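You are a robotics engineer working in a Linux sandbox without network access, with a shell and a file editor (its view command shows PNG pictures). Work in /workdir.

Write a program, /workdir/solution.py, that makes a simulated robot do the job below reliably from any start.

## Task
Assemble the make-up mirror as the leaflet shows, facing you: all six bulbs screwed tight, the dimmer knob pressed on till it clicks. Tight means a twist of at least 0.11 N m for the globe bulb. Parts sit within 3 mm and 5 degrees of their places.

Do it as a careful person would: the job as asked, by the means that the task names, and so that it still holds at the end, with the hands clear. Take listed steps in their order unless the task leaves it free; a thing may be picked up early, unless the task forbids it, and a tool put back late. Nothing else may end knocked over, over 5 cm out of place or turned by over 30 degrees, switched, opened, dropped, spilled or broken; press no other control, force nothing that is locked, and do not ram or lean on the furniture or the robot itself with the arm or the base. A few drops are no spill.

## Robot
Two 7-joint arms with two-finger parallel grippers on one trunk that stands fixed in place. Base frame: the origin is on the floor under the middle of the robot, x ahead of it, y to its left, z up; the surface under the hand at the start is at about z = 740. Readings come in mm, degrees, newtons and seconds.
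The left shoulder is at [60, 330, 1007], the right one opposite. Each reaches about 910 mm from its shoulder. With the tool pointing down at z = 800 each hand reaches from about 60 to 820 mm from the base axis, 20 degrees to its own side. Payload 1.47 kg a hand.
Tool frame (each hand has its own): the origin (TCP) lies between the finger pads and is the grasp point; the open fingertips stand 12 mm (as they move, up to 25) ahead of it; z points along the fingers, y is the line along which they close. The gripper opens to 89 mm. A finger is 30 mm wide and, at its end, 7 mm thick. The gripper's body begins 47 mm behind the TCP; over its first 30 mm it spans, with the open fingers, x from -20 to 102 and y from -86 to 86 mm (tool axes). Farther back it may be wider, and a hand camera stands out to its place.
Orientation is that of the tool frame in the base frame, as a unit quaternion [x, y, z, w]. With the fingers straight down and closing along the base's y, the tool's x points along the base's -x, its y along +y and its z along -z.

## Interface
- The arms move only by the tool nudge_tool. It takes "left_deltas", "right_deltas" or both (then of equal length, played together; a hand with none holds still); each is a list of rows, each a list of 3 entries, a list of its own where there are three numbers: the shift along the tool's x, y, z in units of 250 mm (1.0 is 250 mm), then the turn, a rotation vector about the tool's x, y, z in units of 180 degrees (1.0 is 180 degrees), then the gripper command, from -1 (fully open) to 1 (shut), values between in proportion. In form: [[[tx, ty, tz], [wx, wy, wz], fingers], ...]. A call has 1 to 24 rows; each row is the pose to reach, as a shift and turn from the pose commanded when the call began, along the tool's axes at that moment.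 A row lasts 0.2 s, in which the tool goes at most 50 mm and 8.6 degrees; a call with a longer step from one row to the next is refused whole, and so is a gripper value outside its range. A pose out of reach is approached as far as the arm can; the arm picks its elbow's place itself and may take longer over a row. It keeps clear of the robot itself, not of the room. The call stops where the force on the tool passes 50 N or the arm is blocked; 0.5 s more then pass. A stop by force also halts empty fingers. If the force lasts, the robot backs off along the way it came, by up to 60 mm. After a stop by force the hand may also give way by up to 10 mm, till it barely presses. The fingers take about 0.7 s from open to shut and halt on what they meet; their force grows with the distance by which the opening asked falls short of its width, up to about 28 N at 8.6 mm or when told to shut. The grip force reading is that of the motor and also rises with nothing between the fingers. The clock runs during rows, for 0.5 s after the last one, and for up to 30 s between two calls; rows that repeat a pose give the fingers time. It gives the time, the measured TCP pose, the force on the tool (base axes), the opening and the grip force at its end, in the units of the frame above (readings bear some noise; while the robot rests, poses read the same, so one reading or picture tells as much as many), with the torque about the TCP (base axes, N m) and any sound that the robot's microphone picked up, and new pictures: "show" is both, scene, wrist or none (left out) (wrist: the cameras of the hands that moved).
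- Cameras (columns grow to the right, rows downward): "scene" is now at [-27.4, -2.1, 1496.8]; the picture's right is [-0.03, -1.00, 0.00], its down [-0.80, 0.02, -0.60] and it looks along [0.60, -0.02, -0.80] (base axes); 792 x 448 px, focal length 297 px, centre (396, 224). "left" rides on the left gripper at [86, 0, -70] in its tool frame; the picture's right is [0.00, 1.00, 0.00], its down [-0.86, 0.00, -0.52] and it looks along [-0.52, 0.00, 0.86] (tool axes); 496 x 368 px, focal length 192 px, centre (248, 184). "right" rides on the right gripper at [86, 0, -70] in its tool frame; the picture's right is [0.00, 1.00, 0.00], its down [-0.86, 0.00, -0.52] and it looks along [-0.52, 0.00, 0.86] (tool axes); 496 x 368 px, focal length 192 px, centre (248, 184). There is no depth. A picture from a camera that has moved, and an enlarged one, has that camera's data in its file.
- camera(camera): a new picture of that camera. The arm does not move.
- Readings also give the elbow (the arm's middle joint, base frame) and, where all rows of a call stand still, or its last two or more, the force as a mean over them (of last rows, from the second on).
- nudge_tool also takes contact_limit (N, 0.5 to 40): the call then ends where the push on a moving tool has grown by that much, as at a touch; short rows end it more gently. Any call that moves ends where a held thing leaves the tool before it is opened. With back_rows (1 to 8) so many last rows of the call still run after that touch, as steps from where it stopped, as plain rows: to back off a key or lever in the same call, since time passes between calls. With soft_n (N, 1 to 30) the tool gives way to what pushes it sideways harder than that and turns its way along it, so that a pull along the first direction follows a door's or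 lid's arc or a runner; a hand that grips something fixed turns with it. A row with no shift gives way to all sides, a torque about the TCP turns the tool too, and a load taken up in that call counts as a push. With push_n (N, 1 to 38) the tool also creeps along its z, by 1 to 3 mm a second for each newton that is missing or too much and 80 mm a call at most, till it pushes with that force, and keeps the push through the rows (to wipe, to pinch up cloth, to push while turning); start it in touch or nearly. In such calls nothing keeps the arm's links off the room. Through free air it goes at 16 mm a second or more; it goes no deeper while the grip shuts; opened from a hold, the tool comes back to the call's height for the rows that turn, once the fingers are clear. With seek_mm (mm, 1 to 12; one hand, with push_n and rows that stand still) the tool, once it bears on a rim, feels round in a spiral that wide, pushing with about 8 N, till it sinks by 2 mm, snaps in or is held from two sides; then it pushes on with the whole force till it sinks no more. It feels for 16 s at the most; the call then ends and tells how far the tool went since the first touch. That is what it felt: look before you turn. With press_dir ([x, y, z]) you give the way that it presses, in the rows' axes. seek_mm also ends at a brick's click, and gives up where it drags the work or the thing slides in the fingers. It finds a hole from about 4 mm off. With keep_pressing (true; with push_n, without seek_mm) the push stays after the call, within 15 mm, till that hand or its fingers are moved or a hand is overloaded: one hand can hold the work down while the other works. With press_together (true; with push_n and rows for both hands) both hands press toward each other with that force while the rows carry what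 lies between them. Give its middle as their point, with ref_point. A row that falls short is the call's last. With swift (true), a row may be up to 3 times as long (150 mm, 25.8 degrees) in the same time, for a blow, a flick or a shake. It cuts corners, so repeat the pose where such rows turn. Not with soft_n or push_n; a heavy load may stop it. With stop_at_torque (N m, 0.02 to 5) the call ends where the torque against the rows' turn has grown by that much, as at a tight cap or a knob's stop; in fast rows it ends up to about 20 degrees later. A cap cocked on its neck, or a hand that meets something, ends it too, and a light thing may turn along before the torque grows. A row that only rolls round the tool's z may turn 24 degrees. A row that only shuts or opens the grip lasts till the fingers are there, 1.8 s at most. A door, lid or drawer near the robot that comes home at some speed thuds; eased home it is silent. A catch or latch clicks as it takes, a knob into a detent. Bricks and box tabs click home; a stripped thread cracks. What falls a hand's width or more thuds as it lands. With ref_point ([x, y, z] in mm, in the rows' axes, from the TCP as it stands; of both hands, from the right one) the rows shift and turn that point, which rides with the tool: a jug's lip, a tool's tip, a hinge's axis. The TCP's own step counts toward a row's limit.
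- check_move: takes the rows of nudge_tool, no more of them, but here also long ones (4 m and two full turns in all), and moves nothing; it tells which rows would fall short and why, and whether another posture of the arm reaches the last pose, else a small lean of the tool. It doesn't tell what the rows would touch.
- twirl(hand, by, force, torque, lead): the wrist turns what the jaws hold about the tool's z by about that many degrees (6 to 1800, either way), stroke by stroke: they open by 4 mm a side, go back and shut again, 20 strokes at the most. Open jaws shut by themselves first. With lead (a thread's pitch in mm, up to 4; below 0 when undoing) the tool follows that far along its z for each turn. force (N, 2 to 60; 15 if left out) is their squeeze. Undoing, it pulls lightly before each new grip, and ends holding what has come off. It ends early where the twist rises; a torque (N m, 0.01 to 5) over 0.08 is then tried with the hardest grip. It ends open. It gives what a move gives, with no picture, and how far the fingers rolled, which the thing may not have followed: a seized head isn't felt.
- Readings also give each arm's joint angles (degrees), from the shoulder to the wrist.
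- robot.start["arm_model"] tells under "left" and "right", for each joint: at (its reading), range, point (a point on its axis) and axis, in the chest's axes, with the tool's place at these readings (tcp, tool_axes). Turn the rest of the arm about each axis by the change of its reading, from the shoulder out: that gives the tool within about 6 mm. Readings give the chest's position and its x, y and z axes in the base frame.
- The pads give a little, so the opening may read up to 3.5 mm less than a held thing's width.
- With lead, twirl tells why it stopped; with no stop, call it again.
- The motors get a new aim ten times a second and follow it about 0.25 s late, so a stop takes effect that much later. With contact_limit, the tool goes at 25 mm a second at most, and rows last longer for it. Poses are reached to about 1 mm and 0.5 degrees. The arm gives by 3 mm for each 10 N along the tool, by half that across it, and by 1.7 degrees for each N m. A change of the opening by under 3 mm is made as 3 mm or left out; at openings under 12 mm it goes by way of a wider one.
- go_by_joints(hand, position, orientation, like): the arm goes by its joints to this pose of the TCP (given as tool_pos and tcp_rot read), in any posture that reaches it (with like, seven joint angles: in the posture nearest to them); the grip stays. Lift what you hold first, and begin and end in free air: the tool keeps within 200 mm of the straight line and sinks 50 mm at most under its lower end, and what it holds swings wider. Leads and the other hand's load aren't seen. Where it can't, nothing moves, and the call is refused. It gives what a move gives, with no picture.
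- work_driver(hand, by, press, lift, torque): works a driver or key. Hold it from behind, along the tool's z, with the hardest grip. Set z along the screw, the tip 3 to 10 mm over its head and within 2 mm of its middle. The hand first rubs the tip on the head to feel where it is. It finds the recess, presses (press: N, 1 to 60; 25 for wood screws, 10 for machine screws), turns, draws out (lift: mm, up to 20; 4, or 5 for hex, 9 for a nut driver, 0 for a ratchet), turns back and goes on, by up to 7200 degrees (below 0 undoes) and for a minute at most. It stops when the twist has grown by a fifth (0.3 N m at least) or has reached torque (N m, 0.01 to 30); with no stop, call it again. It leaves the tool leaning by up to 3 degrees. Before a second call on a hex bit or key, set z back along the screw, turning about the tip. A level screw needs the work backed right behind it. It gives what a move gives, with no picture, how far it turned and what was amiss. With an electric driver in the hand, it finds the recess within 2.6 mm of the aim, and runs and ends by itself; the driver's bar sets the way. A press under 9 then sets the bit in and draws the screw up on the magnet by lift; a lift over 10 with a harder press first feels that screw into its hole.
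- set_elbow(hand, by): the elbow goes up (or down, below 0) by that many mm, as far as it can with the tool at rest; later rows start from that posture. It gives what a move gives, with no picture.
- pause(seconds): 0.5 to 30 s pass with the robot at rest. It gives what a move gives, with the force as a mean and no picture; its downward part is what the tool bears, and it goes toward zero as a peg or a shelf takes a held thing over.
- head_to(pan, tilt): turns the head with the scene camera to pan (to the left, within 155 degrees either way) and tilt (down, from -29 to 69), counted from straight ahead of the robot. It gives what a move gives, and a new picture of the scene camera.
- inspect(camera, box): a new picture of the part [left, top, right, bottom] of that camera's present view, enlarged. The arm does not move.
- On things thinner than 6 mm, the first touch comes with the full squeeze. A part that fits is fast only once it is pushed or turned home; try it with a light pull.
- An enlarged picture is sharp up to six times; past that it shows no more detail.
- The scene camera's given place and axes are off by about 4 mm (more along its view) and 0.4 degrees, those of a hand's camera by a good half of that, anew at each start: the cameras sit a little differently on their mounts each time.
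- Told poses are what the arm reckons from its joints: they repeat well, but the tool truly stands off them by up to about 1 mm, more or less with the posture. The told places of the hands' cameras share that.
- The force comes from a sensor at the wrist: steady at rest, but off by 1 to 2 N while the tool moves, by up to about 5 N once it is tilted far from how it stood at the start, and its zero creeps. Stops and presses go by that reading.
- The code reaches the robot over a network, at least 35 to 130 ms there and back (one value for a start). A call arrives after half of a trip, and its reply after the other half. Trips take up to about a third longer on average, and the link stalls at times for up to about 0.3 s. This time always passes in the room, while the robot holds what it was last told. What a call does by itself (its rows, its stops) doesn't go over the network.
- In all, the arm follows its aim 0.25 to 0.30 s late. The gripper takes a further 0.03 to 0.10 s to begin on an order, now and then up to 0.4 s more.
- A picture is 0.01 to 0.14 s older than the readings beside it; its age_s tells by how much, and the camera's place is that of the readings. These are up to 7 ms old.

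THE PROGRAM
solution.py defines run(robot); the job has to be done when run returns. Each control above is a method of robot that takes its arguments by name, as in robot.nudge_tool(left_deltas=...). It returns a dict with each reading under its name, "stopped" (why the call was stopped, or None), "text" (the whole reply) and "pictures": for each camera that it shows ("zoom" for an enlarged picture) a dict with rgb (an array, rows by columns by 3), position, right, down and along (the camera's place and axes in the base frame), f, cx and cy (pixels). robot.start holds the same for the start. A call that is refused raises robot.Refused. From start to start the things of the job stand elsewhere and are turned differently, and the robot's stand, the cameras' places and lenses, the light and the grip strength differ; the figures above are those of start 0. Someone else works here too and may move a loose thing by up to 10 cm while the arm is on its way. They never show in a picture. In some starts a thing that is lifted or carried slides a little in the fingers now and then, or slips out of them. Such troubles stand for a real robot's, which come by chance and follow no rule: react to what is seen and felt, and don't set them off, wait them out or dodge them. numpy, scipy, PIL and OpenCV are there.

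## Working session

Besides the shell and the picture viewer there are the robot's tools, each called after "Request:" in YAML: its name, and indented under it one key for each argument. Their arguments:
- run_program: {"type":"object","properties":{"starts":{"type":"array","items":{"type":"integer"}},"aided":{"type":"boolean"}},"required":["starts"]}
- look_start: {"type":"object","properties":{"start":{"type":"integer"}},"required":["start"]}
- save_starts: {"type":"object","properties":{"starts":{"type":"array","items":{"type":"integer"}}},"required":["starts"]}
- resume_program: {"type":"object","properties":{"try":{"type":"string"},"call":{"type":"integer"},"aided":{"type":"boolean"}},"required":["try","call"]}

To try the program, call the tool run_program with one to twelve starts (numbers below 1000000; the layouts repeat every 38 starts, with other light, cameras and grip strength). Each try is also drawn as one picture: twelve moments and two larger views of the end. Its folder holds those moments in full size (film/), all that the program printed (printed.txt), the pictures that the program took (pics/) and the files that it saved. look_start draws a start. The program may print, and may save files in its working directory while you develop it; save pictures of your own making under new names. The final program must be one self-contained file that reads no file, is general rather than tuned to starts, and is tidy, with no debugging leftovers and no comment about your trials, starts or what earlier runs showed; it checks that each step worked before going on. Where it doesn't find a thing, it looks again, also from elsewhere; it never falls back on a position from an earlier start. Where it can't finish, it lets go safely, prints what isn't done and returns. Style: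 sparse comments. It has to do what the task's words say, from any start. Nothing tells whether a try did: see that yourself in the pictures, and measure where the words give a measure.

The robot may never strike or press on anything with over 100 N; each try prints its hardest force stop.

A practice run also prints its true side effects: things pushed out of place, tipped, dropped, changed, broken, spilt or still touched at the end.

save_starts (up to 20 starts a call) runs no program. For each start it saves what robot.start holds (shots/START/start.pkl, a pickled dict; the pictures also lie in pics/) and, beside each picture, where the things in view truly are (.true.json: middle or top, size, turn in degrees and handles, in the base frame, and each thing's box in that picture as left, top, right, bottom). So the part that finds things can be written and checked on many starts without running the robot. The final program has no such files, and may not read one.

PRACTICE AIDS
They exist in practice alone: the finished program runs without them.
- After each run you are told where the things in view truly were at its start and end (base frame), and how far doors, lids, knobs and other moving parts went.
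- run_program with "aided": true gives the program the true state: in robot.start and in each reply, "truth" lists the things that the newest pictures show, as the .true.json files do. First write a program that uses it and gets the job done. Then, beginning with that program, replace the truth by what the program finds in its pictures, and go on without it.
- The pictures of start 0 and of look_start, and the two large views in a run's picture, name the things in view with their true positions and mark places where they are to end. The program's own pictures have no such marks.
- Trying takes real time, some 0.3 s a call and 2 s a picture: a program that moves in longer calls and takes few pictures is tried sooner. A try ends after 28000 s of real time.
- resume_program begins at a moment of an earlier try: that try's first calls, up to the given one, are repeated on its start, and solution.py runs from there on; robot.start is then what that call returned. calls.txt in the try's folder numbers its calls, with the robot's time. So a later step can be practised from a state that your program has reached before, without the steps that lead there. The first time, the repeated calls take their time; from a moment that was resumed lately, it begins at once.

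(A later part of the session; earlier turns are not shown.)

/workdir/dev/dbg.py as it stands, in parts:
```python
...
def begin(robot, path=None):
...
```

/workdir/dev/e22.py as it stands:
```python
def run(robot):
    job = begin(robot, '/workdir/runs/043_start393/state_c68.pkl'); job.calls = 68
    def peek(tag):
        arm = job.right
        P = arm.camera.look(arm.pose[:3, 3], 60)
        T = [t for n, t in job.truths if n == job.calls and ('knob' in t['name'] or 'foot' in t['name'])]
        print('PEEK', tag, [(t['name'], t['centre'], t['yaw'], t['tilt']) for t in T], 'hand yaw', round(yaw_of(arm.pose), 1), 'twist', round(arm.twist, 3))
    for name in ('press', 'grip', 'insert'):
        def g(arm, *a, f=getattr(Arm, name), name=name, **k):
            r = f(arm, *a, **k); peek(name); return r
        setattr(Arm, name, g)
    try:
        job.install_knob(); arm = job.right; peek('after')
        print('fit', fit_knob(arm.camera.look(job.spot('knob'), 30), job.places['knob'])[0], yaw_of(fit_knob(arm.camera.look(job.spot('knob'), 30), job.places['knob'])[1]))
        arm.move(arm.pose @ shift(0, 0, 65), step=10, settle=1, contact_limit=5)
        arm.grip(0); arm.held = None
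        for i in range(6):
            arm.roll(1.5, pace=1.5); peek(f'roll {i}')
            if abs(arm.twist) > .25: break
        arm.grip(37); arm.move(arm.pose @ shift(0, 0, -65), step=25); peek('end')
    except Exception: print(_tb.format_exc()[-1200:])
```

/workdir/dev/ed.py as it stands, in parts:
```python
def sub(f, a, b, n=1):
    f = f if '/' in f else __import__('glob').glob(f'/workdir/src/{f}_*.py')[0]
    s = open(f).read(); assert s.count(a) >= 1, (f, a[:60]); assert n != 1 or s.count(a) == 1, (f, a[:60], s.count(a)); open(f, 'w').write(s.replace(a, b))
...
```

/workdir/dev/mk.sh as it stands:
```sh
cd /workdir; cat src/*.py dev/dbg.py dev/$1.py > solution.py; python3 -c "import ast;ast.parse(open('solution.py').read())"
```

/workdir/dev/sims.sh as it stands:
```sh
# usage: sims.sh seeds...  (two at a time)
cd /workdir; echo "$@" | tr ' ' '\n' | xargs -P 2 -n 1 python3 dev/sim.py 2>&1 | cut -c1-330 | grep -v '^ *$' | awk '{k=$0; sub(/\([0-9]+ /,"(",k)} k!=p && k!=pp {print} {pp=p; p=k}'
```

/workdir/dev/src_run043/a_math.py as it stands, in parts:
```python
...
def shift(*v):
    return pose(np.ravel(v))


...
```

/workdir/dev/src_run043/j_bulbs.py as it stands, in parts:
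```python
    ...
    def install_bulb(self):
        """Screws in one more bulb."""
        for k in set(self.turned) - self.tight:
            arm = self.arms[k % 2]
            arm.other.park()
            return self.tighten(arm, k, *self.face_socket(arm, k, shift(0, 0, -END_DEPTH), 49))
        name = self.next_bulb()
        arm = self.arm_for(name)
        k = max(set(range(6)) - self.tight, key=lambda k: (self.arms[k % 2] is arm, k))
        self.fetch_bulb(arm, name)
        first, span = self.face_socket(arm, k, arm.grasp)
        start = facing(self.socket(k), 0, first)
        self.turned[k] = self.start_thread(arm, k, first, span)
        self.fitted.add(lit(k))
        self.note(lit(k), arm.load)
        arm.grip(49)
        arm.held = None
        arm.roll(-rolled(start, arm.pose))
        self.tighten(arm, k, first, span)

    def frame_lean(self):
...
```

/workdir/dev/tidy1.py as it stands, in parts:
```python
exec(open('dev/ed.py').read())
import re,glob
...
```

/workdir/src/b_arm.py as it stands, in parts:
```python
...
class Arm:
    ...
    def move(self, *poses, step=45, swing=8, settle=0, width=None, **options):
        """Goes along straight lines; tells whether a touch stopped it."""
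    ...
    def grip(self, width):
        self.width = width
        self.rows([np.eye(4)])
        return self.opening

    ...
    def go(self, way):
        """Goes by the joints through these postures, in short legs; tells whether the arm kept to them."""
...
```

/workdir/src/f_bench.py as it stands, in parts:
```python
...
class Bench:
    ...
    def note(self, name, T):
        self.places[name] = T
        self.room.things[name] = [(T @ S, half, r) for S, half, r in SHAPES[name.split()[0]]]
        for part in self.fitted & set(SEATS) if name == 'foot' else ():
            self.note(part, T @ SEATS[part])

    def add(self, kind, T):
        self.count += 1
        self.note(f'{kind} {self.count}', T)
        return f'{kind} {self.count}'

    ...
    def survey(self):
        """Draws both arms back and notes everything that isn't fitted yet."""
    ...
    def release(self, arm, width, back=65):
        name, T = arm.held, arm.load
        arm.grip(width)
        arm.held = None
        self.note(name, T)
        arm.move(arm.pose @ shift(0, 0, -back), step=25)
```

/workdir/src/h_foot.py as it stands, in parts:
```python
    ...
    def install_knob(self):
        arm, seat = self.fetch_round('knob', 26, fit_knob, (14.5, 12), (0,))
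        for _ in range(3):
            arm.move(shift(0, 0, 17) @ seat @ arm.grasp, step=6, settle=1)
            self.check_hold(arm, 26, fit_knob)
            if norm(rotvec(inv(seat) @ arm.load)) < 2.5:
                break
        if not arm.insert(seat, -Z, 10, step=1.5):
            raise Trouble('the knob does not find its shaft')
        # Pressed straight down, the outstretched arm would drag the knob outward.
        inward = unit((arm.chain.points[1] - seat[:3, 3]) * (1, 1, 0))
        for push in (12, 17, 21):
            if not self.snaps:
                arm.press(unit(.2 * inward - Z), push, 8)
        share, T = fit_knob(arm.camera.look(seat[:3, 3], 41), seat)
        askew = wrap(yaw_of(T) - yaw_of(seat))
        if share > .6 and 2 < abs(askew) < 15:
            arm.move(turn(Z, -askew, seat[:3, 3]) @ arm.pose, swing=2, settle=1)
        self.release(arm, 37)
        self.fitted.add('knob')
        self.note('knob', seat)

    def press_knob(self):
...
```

```bash
cd /workdir && python3 - <<'E'
exec(open('dev/ed.py').read())
sub('h', '''        # Pressed straight down''', '''        arm.held = None
        self.fitted.add('knob')
        self.note('knob', seat)
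        # Pressed straight down''')
sub('h', '''        self.release(arm, 37)
        self.fitted.add('knob')
        self.note('knob', seat)
''', '''        arm.grip(37)
        arm.move(arm.pose @ shift(0, 0, -65), step=25)
''')
E
sed -n '/def install_knob/,/def press_knob/p' src/h_foot.py; cat src/i_frame.py src/j_bulbs.py; python3 dev/unused.py
```

```text
    def install_knob(self):
        arm, seat = self.fetch_round('knob', 26, fit_knob, (14.5, 12), (0,))
        for _ in range(3):
            arm.move(shift(0, 0, 17) @ seat @ arm.grasp, step=6, settle=1)
            self.check_hold(arm, 26, fit_knob)
            if norm(rotvec(inv(seat) @ arm.load)) < 2.5:
                break
        if not arm.insert(seat, -Z, 10, step=1.5):
            raise Trouble('the knob does not find its shaft')
        arm.held = None
        self.fitted.add('knob')
        self.note('knob', seat)
        # Pressed straight down, the outstretched arm would drag the knob outward.
        inward = unit((arm.chain.points[1] - seat[:3, 3]) * (1, 1, 0))
        for push in (12, 17, 21):
            if not self.snaps:
                arm.press(unit(.2 * inward - Z), push, 8)
        share, T = fit_knob(arm.camera.look(seat[:3, 3], 41), seat)
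        askew = wrap(yaw_of(T) - yaw_of(seat))
        if share > .6 and 2 < abs(askew) < 15:
            arm.move(turn(Z, -askew, seat[:3, 3]) @ arm.pose, swing=2, settle=1)
        arm.grip(37)
        arm.move(arm.pose @ shift(0, 0, -65), step=25)

    def press_knob(self):

    # -- 4: the frame

    def frame_ways(self):
        """The two ways of the hand to the top edge of the lying frame, and on up."""
        ends = [self.places['frame'] @ top_grasp(16, side, 11, PITCH) for side in (-1, 1)]
        return [[shift(70 * Z) @ G @ shift(-50 * Z), G @ shift(-30 * Z), G, shift(170 * Z) @ G @ shift(60 * Z)]
                for G in ends]

    def frame_askew(self):
        off = inv(self.places['rest']) @ self.places['frame']
        return norm((off[:3, 3] - 2 * Y) / (25, 5, 4)) > 1 or norm(rotvec(off) / (1.5, 1.5, 6)) > 1

    def reseat_frame(self, arm):
        """Draws the frame back into its place on the rest, by a socket that goes ahead."""
        F, goal = self.places['frame'], self.places['rest'] @ shift(0, 2, 0)
        ahead = apply(inv(F), goal[:3, 3]) + 30 * F[2, :3] * (-1, -1, 0)
        grasps = [(-s[:2] @ unit(ahead[:2]) / 15, facing(shift(s), tip_depth(23) - 13, roll), [goal])
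                  for s in SOCKETS for roll in range(0, 360, 30)]

        def refit(picture, T):
            socket = min(SOCKETS, key=lambda s: norm(apply(T, s) - arm.pose[:3, 3]))
            share, M = fit([picture], mouth_outline, T @ shift(socket), (4, 4, 1, 0, 0, 0), 3)
            return share, M @ shift(-socket)

        self.take(arm, 'frame', grasps, 23, refit, 130)
        arm.held, end = None, goal @ arm.grasp
        over = shift(0, 0, 6) @ end
        lifted = shift(0, 0, over[2, 3] - arm.pose[2, 3]) @ arm.pose
        if not arm.move(lifted, over, step=6, swing=2, settle=1, contact_limit=12):
            arm.move(end, step=2, settle=1)
        arm.grip(34)
        arm.move(shift(0, 0, 70) @ arm.pose, step=25)
        self.survey()
        if 'frame' not in self.places or self.frame_askew():
            raise Trouble('the frame lies askew on its rest')

    def raise_frame(self, arm):
        """Takes the frame by its top edge, tips it up on its tongue, takes it deeper and lifts it."""
        F, ways, width = self.places['frame'], self.frame_ways(), 48

        def tipped(degrees):
            T = turn(F[:3, 0], min(degrees, 17), apply(F, (0, -100, -9))) @ F
            return turn(F[:3, 0], max(degrees - 17, 0), apply(T, TONGUE_END - 9 * Z)) @ T

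        def cost(way):
            lane, balls = between(way[:3], 15, 8), hand_balls(width)
            if self.room.hand_clearance(lane, balls, ('frame',)).min() <= 0:
                return np.inf
            return 4 * max(0, 10 - self.room.hand_clearance(lane, balls, ('frame', 'rest')).min())

        side = (-1, 1)[arm.reach([(cost(way), way) for way in ways], width=width)]
        picture = arm.camera.look(apply(F, SOCKETS), 20)
        share, F = settle(picture, frame_outline, F)
        if share < .4:
            raise Trouble('the frame is not where it was')
        G = F @ top_grasp(16, side, 11, PITCH)
        arm.move(G @ shift(0, 0, -30), settle=1)
        if arm.move(G, step=6, settle=1, contact_limit=6):
            raise Trouble('the fingers met something by the frame')
        share, T = settle(self.scene.look(apply(F, SOCKETS), 30), frame_outline, F)
        if share < .3 or norm((T - F)[:3, 3]) > 5:
            raise Trouble('the frame is not where it was')
        if not 26 < arm.grip(0) < 40:
            arm.grip(width)
            raise Trouble('the fingers missed the frame')
        arc = [G] + [tipped(a) @ top_grasp(18, side, 0, PITCH - a) for a in (6, 12, 17, 23, 29, PITCH)]
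        arm.move(*arc[1:], step=15, settle=1)
        arm.grip(26)
        arm.move(arm.pose @ shift(0, 0, 36), step=10, settle=1)
        if not 14 < arm.grip(0) < 24:
            raise Trouble('the frame left the fingers')
        arm.held, arm.grasp = 'frame', top_grasp(54, side)
        self.raised = arm.side, arm.grasp, arc
        self.forget('frame')
        arm.move(shift(0, 0, 90) @ arm.pose, step=15, settle=1)

    def lay_frame(self):
        """Lays the frame back on its rest, the way it was raised."""
        side, grasp, arc = self.raised
        arm = getattr(self, side)
        if arm is not self.bearer:
            self.hand_over(arm.other, [grasp])
        stand = arc[-1] @ shift(0, 0, 36) @ inv(grasp) @ arm.grasp
        arm.travel(shift(0, 0, 90) @ stand, stand, step=25)
        arm.move(shift(0, 0, 10) @ stand, step=20)
        arm.move(stand, step=2, contact_limit=3)
        arm.grip(26)
        arm.move(arc[-1], step=10, settle=1)
        arm.grip(0)
        arm.move(*arc[-2::-1], step=15, settle=1)
        self.release(arm, 48)
        self.note('frame', self.places['rest'])
        self.survey()

    def see_frame(self, camera, T, doubt=(6, 6, 6, 3, 3, 3)):
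        picture = camera.look(apply(T, [*SOCKETS, TONGUE_END]), 30)
        guess = match(picture, frame_outline, [T @ turn(Z, a) for a in range(-8, 9)], 20)[1]
        return best(fit([picture], frame_outline, G, doubt, 4) for G in (T, guess))

    def check_frame(self, arm, doubt):
        """Looks how the frame hangs in the fingers."""
        if not 14 < arm.opening < 25:
            raise Slipped('the frame left the fingers')
        share, T = self.see_frame(self.scene, arm.load, doubt)
        if share < .45:
            raise Trouble('the frame is not seen in the fingers')
        arm.grasp = inv(T) @ arm.pose
        return T

    def hand_over(self, giver, grasps):
        """The other hand takes the upright frame by one of these grasps."""
        taker, sign = giver.other, getattr(self, self.raised[0]).sign
        places = [pose((x, self.table[1] / 2 + y * sign, z), np.array([-Y, Z, -X]).T)
                  for x, y, z in ((450, 20, 1020), (420, 50, 1020), (480, 0, 1040), (400, 80, 1040))]
        costs = [i + taker.strain(U @ np.array(grasps) @ shift(0, 0, -90)).min() for i, U in enumerate(places)]
        U = places[giver.reach([(cost, [U @ giver.grasp]) for cost, U in zip(costs, places)], step=30)]
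        giver.move(U @ giver.grasp, settle=1)
        U = self.check_frame(giver, (3, 3, 1, 1, 1, 3))
        self.note('frame', U)
        try:
            G = U @ grasps[taker.reach([(0, [U @ G @ shift(0, 0, -90), U @ G]) for G in grasps], width=45)]
        finally:
            self.forget('frame')
        if taker.move(G, step=6, settle=1, contact_limit=6) or not 14 < taker.grip(0) < 24:
            taker.move(taker.pose, width=45, settle=3)
            taker.move(G @ shift(0, 0, -90), step=25)
            raise Trouble('the other hand missed the frame')
        giver.grip(50)
        giver.held, taker.held, taker.grasp = None, 'frame', inv(U) @ G
        giver.move(giver.pose @ shift(0, 0, -85), step=25)

    def install_frame(self):
        if not self.bearer:
            self.stand_bulbs(lambda: self.lying() + self.in_the_way('frame'))
            arm = self.left if self.places['frame'][1, 1] > 0 else self.right
            arm.other.park()
            if self.frame_askew():
                self.reseat_frame(arm)
            self.raise_frame(arm)
        if self.bearer.side == self.raised[0]:
            sign = self.bearer.sign
            self.hand_over(self.bearer, [pointing((62 * sign, 45, 0), -sign * X, side * Y) for side in (1, -1)])
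        arm = self.bearer
        self.insert_frame(arm)
        arm.press(-Z, 8, 5)
        self.release(arm, 45, 70)
        self.fitted.add('frame')
        seat = self.places['foot'] @ SEATS['frame']
        share, T = self.see_frame(self.scene, seat)
        self.note('frame', T if share > .6 else seat)

    def insert_frame(self, arm):
        """Dips a corner of the tongue into the slot, leans it against the slot's walls, rights it and lowers it."""
        side, foot = -arm.sign, self.places['foot']
        corner, nook = TONGUE_END + (23 * side, 0, 9), SLOT + (23.6 * side, -9.6, 0)

        def at(inset, height, tilt):
            lean = turn(X, 12 * tilt) @ turn(Y, 5 * side * tilt) @ pose(rotation=SEATS['frame'][:3, :3])
            return foot @ shift(nook + (-side * inset, inset, height)) @ lean @ shift(-corner) @ arm.grasp

        def felt():
            return apply(inv(foot) @ arm.load, corner) - nook

        arm.travel(at(3, 40, 0), at(3, 10, 1), at(0, -32, 0), step=25, skip=('foot',))
        for _ in range(3):
            arm.move(at(3, 18, 0), step=15, settle=1)
            self.check_frame(arm, (3, 3, .5, .2, .2, 3))
            share, T = fit_foot(self.scene.look(foot[:3, 3], 110), foot)
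            if share < .3 or norm(T[:3, 3] - foot[:3, 3]) > 4:
                raise Trouble('the foot is not where it was')
            nook = SLOT + (23.6 * side, -9.6, 0)
            arm.move(at(3, 14, 1), at(3, 5, 1), step=12, swing=3, settle=1)
            arm.move(at(3, -4.5, 1), step=1.5, settle=1, contact_limit=2)
            depth = felt()[2]
            if depth < -2:
                arm.move(at(-2.5, depth - .5, 1), step=2, settle=1)
                nook = nook + felt() * (1, 1, 0)
                arm.move(at(-.5, depth - .5, 1), at(-.5, min(depth - 1.5, -4), 0), step=8, swing=2)
                arm.move(at(-.3, -8, 0), at(.5, -14, 0), at(.5, -35, 0), step=3, contact_limit=5)
                if felt()[2] < -27:
                    return
            arm.move(shift(0, 0, 15 - felt()[2]) @ arm.pose, step=6)
        raise Trouble('the frame does not go into its slot')

    # -- 5: the bulbs

    def fetch_bulb(self, arm, name):
        """Takes a standing bulb end on and draws it out of its holder."""
        floor = self.spot(self.holder_under(self.spot(name))) - 13 * Z

        def refit(picture, T):
            share, centre = fit_globe(picture, match(picture, globe_outline, [shift(T[:3, 3])], 12, 1)[1][:3, 3])
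            aside = norm((centre - floor)[:2])
            return share * (aside < 13), pointing(centre, floor - centre if aside > 3.5 else -Z, T[:3, 0])

        self.note(name, bulb_at(level(self.spot(name), floor[2] + BULB_TIP), -Z))
        grasps = [(0, turn(Z, roll) @ shift(0, 0, -END_DEPTH), None) for roll in range(0, 360, 15)]
        self.take(arm, name, grasps, 2 * GLOBE, refit, square=True)
        taken = arm.pose
        arm.move(taken @ shift(0, 0, -20), taken @ shift(0, 0, -70), step=20, settle=1)
        self.check_bulb(arm)
        arm.source = taken @ inv(arm.grasp)

    def check_bulb(self, arm):
        """Looks how a bulb held end on sits in the fingers."""
        picture = arm.camera.look(apply(arm.load, [0 * Z, 22 * Z]), 27)
        share, B = fit_held(picture, arm.load)
        if abs(arm.opening - 2 * GLOBE + 1.5) > 5:
            raise Slipped('the bulb left the fingers')
        if share < .45:
            raise Trouble('the bulb is not seen in the fingers')
        arm.grasp = inv(pointing(B[:3, 3], B[:3, 2], arm.pose[:3, 0])) @ arm.pose

    def socket(self, k, mouth=None):
        """A socket's pose; a seen mouth tells how the frame leans in its slot."""
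        if mouth is None:
            return self.places['frame'] @ shift(SOCKETS[k])
        M = self.places['foot'] @ SEATS['frame'] @ shift(SOCKETS[k])
        lean = np.degrees((apply(inv(M), mouth)[2] + 1) / (SOCKETS[k] - TONGUE_END)[1])
        M = pose(mouth, (M @ turn(X, np.clip(lean, -2.3, 2.3)))[:3, :3])
        self.note('frame', M @ shift(-SOCKETS[k]))
        return M

    def face_socket(self, arm, k, grasp, width=None):
        """Brings the hand before a socket, with room for long strokes; gives their first roll and their span."""
        M, rolls = self.socket(k), np.arange(0, 675, 15)
        gaps = self.roomy([facing(M, TIGHT + END_DEPTH, roll) for roll in rolls], 50, ('frame', lit(k)), ())
        sweeps = [(first, span, gaps[(rolls >= first) & (rolls <= first + span)].min())
                  for span in (300, 255, 210, 165, 135, 105) for first in rolls[:24]]
        ways = [(3000 / span + max(0, 12 - gap) / 3 if gap > 4 else np.inf,
                 [facing(M, out, first + share * span) @ grasp
                  for out, share in ((85, 0), (LOOSE, 0), (LOOSE, .5), (TIGHT, 1))])
                for first, span, gap in sweeps]
        return sweeps[arm.reach(ways, width=width)][:2]

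    def see_socket(self, arm, k):
        M = self.socket(k)
        picture = arm.camera.look(M[:3, 3], 32)
        M = match(picture, mouth_outline, [M @ shift(0, 0, out) for out in (0, -6, 6, -12, 12)], 12, 1)[1]
        share, M = fit([picture], mouth_outline, M, (4, 4, 6, 0, 0, 0), 1.5)
        if share < .55:
            raise Trouble('a socket is not where it was')
        return self.socket(k, M[:3, 3])

    def standing_out(self, arm):
        """How far the held globe is seen to stand out from the socket."""
        share, out = fit_collar(arm.camera.look(apply(arm.load, LOOSE * Z), 26), arm.load)
        return out if share > .5 else np.nan

    def start_thread(self, arm, k, first, span):
        """Sets the held bulb into a socket and turns it till the thread holds it against a light pull."""
        for push in (1, 1.5, 2, 2.5):
            M = self.see_socket(arm, k)
            self.check_bulb(arm)
            if angle(arm.grasp[:3, 2], Z) > 9:
                raise Trouble('the bulb sits askew in the fingers')
            axis = inv(arm.grasp)
            arm.move(facing(M, 44, first) @ arm.grasp, step=15, settle=1)
            arm.move(facing(M, LOOSE - push, first) @ arm.grasp, step=1.5, settle=1, contact_limit=4)
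            if not self.standing_out(arm) > LOOSE + 1.5:
                start = arm.pose
                cocked = arm.roll(span, span * LEAD, 8, axis, stop_at_torque=.12)
                before, turned = self.standing_out(arm), rolled(start, arm.pose)
                if not cocked:
                    resisted = arm.move(arm.pose @ shift(0, 0, -2.5), step=1.25, settle=1, contact_limit=4)
                    least, most = max(before - 1.5, TIGHT + 2), min(before + 1.5, LOOSE - .3)
                    if resisted or least < self.standing_out(arm) < most:
                        return turned
                arm.roll(-turned, -turned * LEAD, 8, axis)
            if arm.move(facing(M, 50, first) @ arm.grasp, step=2, contact_limit=4):
                return 0
            arm.move(facing(M, 85, first) @ arm.grasp, settle=1)
        raise Trouble('a bulb does not catch in its socket')

    def regrip(self, arm, k, first):
        """Shuts the open fingers on a globe that sits in its socket."""
        out = max(TIGHT, LOOSE - self.turned[k] * LEAD)
        B = facing(self.socket(k), out, first)
        share, B = fit_limb(arm.camera.look(B[:3, 3], 34), B, 12)
        if share < .55:
            self.see_socket(arm, k)
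            del self.turned[k]
            self.fitted.remove(lit(k))
            self.forget(lit(k))
            raise Slipped('a bulb fell out of its socket')
        B = facing(self.socket(k, apply(B, out * Z)), out, first)
        self.note(lit(k), B)
        arm.move(B @ shift(0, 0, -END_DEPTH), step=15, settle=1)
        idle = arm.twist
        if abs(arm.grip(0) - 2 * GLOBE + 1.5) > 4:
            raise Trouble('the fingers missed a bulb')
        return idle

    def tighten(self, arm, k, first, span):
        """Turns a started bulb stroke by stroke, at last in small steps, till it holds the twist."""
        seated = self.turned[k] > FREE_TURNS + 150
        for _ in range(20):
            idle, start = self.regrip(arm, k, first), arm.pose
            for pace, end in ((22, min(span, FREE_TURNS - self.turned[k])), (8, span)):
                rest = end - rolled(start, arm.pose)
                if rest > 2 * pace and not seated:
                    seated = arm.roll(rest, rest * LEAD, pace, stop_at_torque=.12)
            steps = 0
            while seated and rolled(start, arm.pose) < span and idle - arm.twist < TWIST:
                arm.roll(3, pace=3)
                steps += 1
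                seated = steps < 3 or idle - arm.twist > .06
            held, turned = arm.twist, rolled(start, arm.pose)
            self.turned[k] += turned
            arm.grip(49)
            if arm.twist - held > TWIST - .02 and self.turned[k] > FREE_TURNS:
                self.tight.add(k)
                arm.move(arm.pose @ shift(0, 0, -65), step=25)
                return
            seated = seated or arm.twist - held > .09
            arm.roll(-turned)
        raise Trouble('a bulb does not come tight')

    def install_bulb(self):
        """Screws in one more bulb."""
        for k in set(self.turned) - self.tight:
            arm = self.arms[k % 2]
            arm.other.park()
            return self.tighten(arm, k, *self.face_socket(arm, k, shift(0, 0, -END_DEPTH), 49))
        name = self.next_bulb()
        arm = self.arm_for(name)
        k = max(set(range(6)) - self.tight, key=lambda k: (self.arms[k % 2] is arm, k))
        self.fetch_bulb(arm, name)
        first, span = self.face_socket(arm, k, arm.grasp)
        start = facing(self.socket(k), 0, first)
        self.turned[k] = self.start_thread(arm, k, first, span)
        self.fitted.add(lit(k))
        self.note(lit(k), arm.load)
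        arm.grip(49)
        arm.held = None
        arm.roll(-rolled(start, arm.pose))
        self.tighten(arm, k, first, span)

    def frame_lean(self):
        """How far the middle of the finished frame stands ahead of its place."""
        seat = self.places['foot'] @ SEATS['frame']
        picture = self.scene.look(apply(seat, SOCKETS + TIGHT * Z), 35)
        share, T = fit([picture], lamps_outline, seat @ shift(TONGUE_END), (1, .5, 1, 3, 1.5, 1), 8)
        if share < .5:
            raise Trouble('the mirror is not where it was')
        return apply(inv(seat) @ T, -TONGUE_END)[2]

    def right_frame(self):
        """The bulbs tip the frame forward; tipped back, its tongue slides to the slot's front wall and holds it up."""
        arm = self.arm_for('foot')
        for push, limit in ((12, 1.5), (14, 3), (15, 3)):
            self.survey()
            if self.frame_lean() < limit:
                break
            top = self.places['foot'] @ SEATS['frame'] @ shift(0, 112, 9)
            pokes = np.array([facing(top, tip_depth(0), roll) for roll in range(0, 360, 15)])
            gaps = self.roomy(pokes @ shift(0, 0, push), 0, ('frame',), ())
            ways = [(max(0, 20 - gap) if gap > 8 else np.inf, [P @ shift(0, 0, -90), P]) for P, gap in zip(pokes, gaps)]
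            P = pokes[arm.reach(ways, width=0)]
            arm.move(P @ shift(0, 0, -18), step=25, settle=1)
            arm.move(P @ shift(0, 0, push), step=3, settle=1, contact_limit=6)
            arm.move(P @ shift(0, 0, -12), step=2)
            arm.move(P @ shift(0, 0, -90), step=25)
        self.righted = True

    def next_bulb(self):
        """The name of a bulb that stands in a holder and has been looked at."""
        for _ in range(6):
            if not self.loose('bulb'):
                self.search('bulb')
            self.stand_bulbs(self.lying)
            standing = [name for name in self.loose('bulb') if name not in self.lying()]
            if not standing:
                break
            name = min(standing, key=lambda n: (self.arm_for(n).parked, self.spot(n)[0]))
            arm = self.arm_for(name)
            arm.other.park()
            if name in self.seen:
                return name
            self.look_round(arm, self.spot(name))
        raise Trouble('no bulb can be taken end on')
unused top run
unused local tongue_outline {'eye'}
unused local holder_outline {'eye'}
unused local table_outline {'eye'}
unused local leaflet_outline {'eye'}
longest lines [120, 120, 119, 119, 119, 119, 119, 119, 119, 119, 119, 119, 119, 118, 118, 118, 118, 118, 118, 118] 0 0
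```

```bash
cd /workdir && time sh dev/sims.sh 1 2 3 4; sed -n '/^#13[0-9] /,/^#14[0-2] /p' runs/043_start398/log.txt | cut -c1-220 | head -40; sed -n 135,146p runs/043_start398/calls.txt | cut -c1-150
```

```text
2 [224.  38.] foot [545.  18.] t=987 cpu=61 lF34 rK lD rB| rB| lB| lB| lB| lB k4:135 lB k2:300 lB k0:300 rB k5:135 rB k3:300 rB k1:300 lean lean OK
1 [ 275. -118.] foot [595. -98.] t=1005 cpu=66 rF34 rK lD rB| rB| rB| lB| lB| lB| rB k5:135 rB k3:300 rB k1:300 lB k4:135 lB k2:300 lB k0:300 lean lean OK
4 [323.  38.] foot [665.  18.] t=1048 cpu=65 rF34 rK lD rB| rB| rB| lB| lB| lB| lB k4:135 lB k2:300 lB k0:300 rB k5:135 rB k3:300 rB k1:300 lean lean OK
3 [ 221. -115.] foot [ 556. -145.] t=1056 cpu=72 rF34 rK lD lB| lB| rB| rB| rB| lB lay lB| lB k4:135 lB k2:300 lB k0:300 rB k5:135 rB k3:300 rB k1:300 lean lean OK
#131 t=181.1 nudg7 L  p=[584.2 110.3 864.7] F=[-0.3 0.0 -0.4] T=[-0.01 -0.06 -0.02] op=55.8 q=[0 27 26 101 -14 55 -59] 
#133 t=182.6 nudg4 L  p=[584.0 112.1 817.9] F=[0.0 0.0 -0.3] T=[0.00 -0.01 -0.02] op=55.8 q=[1 31 24 104 -16 49 -56] 
>> check_hold left
   grasp [-1.2 0.7 5.9] axis [0.09 -0.01 -1.00]
    dish at [582.4 115.2 800.6] err [-1.6 3.2 -5.4] yaw -29.7/-50.0 tilt 4.9/0 (#134)
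#135 t=184.0 nudg3 L  p=[584.7 110.2 799.4] F=[-0.2 0.1 -0.5] T=[-0.01 -0.03 -0.02] op=55.8 q=[-2 32 26 106 -14 42 -60] 
#136 t=186.2 nudg8 L contact_limit=2.5 p=[585.3 110.0 789.3] F=[-0.1 0.3 -0.4] T=[-0.04 -0.02 0.00] op=55.8 q=[-2 34 26 106 -14 41 -59] 
#137 t=187.3 nudg1 L  p=[585.4 110.1 789.5] F=[-0.1 0.1 0.0] T=[-0.01 -0.03 -0.01] op=67.3 q=[-2 34 26 106 -14 41 -59] 
#138 t=188.5 nudg3 L  p=[584.0 116.3 853.9] F=[-0.3 0.2 -0.3] T=[-0.04 -0.05 -0.01] op=67.3 q=[-4 26 28 106 -10 49 -62] 
!! install_dish: the dish does not sit in its ring
Setback: the dish does not sit in its ring.
>> clear_hand left
>> clear_hand right
>> survey
#140 t=190.7 go_b L like=[-6 4 19 114 -7 63 -41] off=3 p=[537.7 239.2 962.5] F=[-0.2 0.1 -0.1] T=[-0.03 -0.05 -0.02] op=67.3 q=[-8 4 22 114 -7 63 -41] 
135 184.0 s nudge_tool
136 186.2 s nudge_tool
137 187.3 s nudge_tool
138 188.5 s nudge_tool
139 188.6 s inspect
140 190.7 s go_by_joints
141 191.9 s go_by_joints
142 193.2 s go_by_joints
143 193.3 s inspect
144 193.5 s inspect
145 193.6 s inspect
146 193.7 s inspect
real	2m15.638s
user	4m26.642s
sys	0m1.056s
```

```bash
cd /workdir && cat > dev/e23.py <<'E'
def run(robot):
    job = begin(robot, '/workdir/runs/043_start398/state_c115.pkl'); job.calls = 139
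    for a in job.arms: a.width = a.opening
    job.survey()
    go(job, lambda j: 'dish' in j.fitted)
E
sh dev/mk.sh e23
```

```text
(no output)
```

Request:
resume_program:
  try: "043_start398"
  call: 139
  aided: true

```text
start 398: the program ran to its end; ended at 224 s after 28 calls; force stops 0; side effects: none; picture: runs/045_start398/film.png
truly, at the start (base frame, mm): mirror foot middle [633.0, 34.0, 767.0], turned -89.0 degrees; mirror frame middle [431.0, 28.0, 789.0], turned 5.0 degrees; ring dish middle [635.0, 353.0, 761.0], turned -20.0 degrees; dimmer knob middle [682.0, -252.0, 749.0], turned -62.0 degrees; globe bulb middle [492.0, 265.0, 764.0], turned 117.0 degrees; globe bulb middle [719.0, 224.0, 756.0], turned -50.0 degrees; globe bulb middle [607.0, 253.0, 764.0], turned 22.0 degrees; globe bulb middle [389.0, -180.0, 759.0], turned -55.0 degrees; globe bulb middle [733.0, -88.0, 756.0], turned -112.0 degrees; globe bulb middle [580.0, -268.0, 764.0], turned -172.0 degrees; grey bulb board middle [552.0, 311.0, 750.0], turned -93.0 degrees; frame rest middle [431.0, 24.0, 756.0], turned -85.0 degrees; bulb mirror leaflet middle [848.0, 332.0, 873.0], turned -86.0 degrees; black bulb board middle [555.0, -235.0, 750.0], turned -90.0 degrees
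truly, at the end (base frame, mm): mirror foot middle [603.0, 51.0, 767.0], turned -90.0 degrees; mirror frame middle [431.0, 28.0, 789.0], turned 5.0 degrees; ring dish middle [586.0, 110.0, 773.0], turned -61.0 degrees; dimmer knob middle [581.0, -15.0, 770.0], turned -90.0 degrees; globe bulb middle [492.0, 265.0, 764.0], turned 117.0 degrees; globe bulb middle [719.0, 224.0, 756.0], turned -50.0 degrees; globe bulb middle [607.0, 253.0, 764.0], turned 22.0 degrees; globe bulb middle [389.0, -180.0, 759.0], turned -55.0 degrees; globe bulb middle [733.0, -88.0, 756.0], turned -112.0 degrees; globe bulb middle [580.0, -268.0, 764.0], turned -172.0 degrees; frame rest middle [431.0, 24.0, 756.0], turned -85.0 degrees; grey bulb board middle [552.0, 311.0, 750.0], turned -93.0 degrees; bulb mirror leaflet middle [848.0, 332.0, 873.0], turned -86.0 degrees; black bulb board middle [555.0, -235.0, 750.0], turned -90.0 degrees
setbacks 0 fitted 3 tight 0 cpu 9
```

```bash
cd /workdir && sh dev/mk.sh e16
```

```text
(no output)
```

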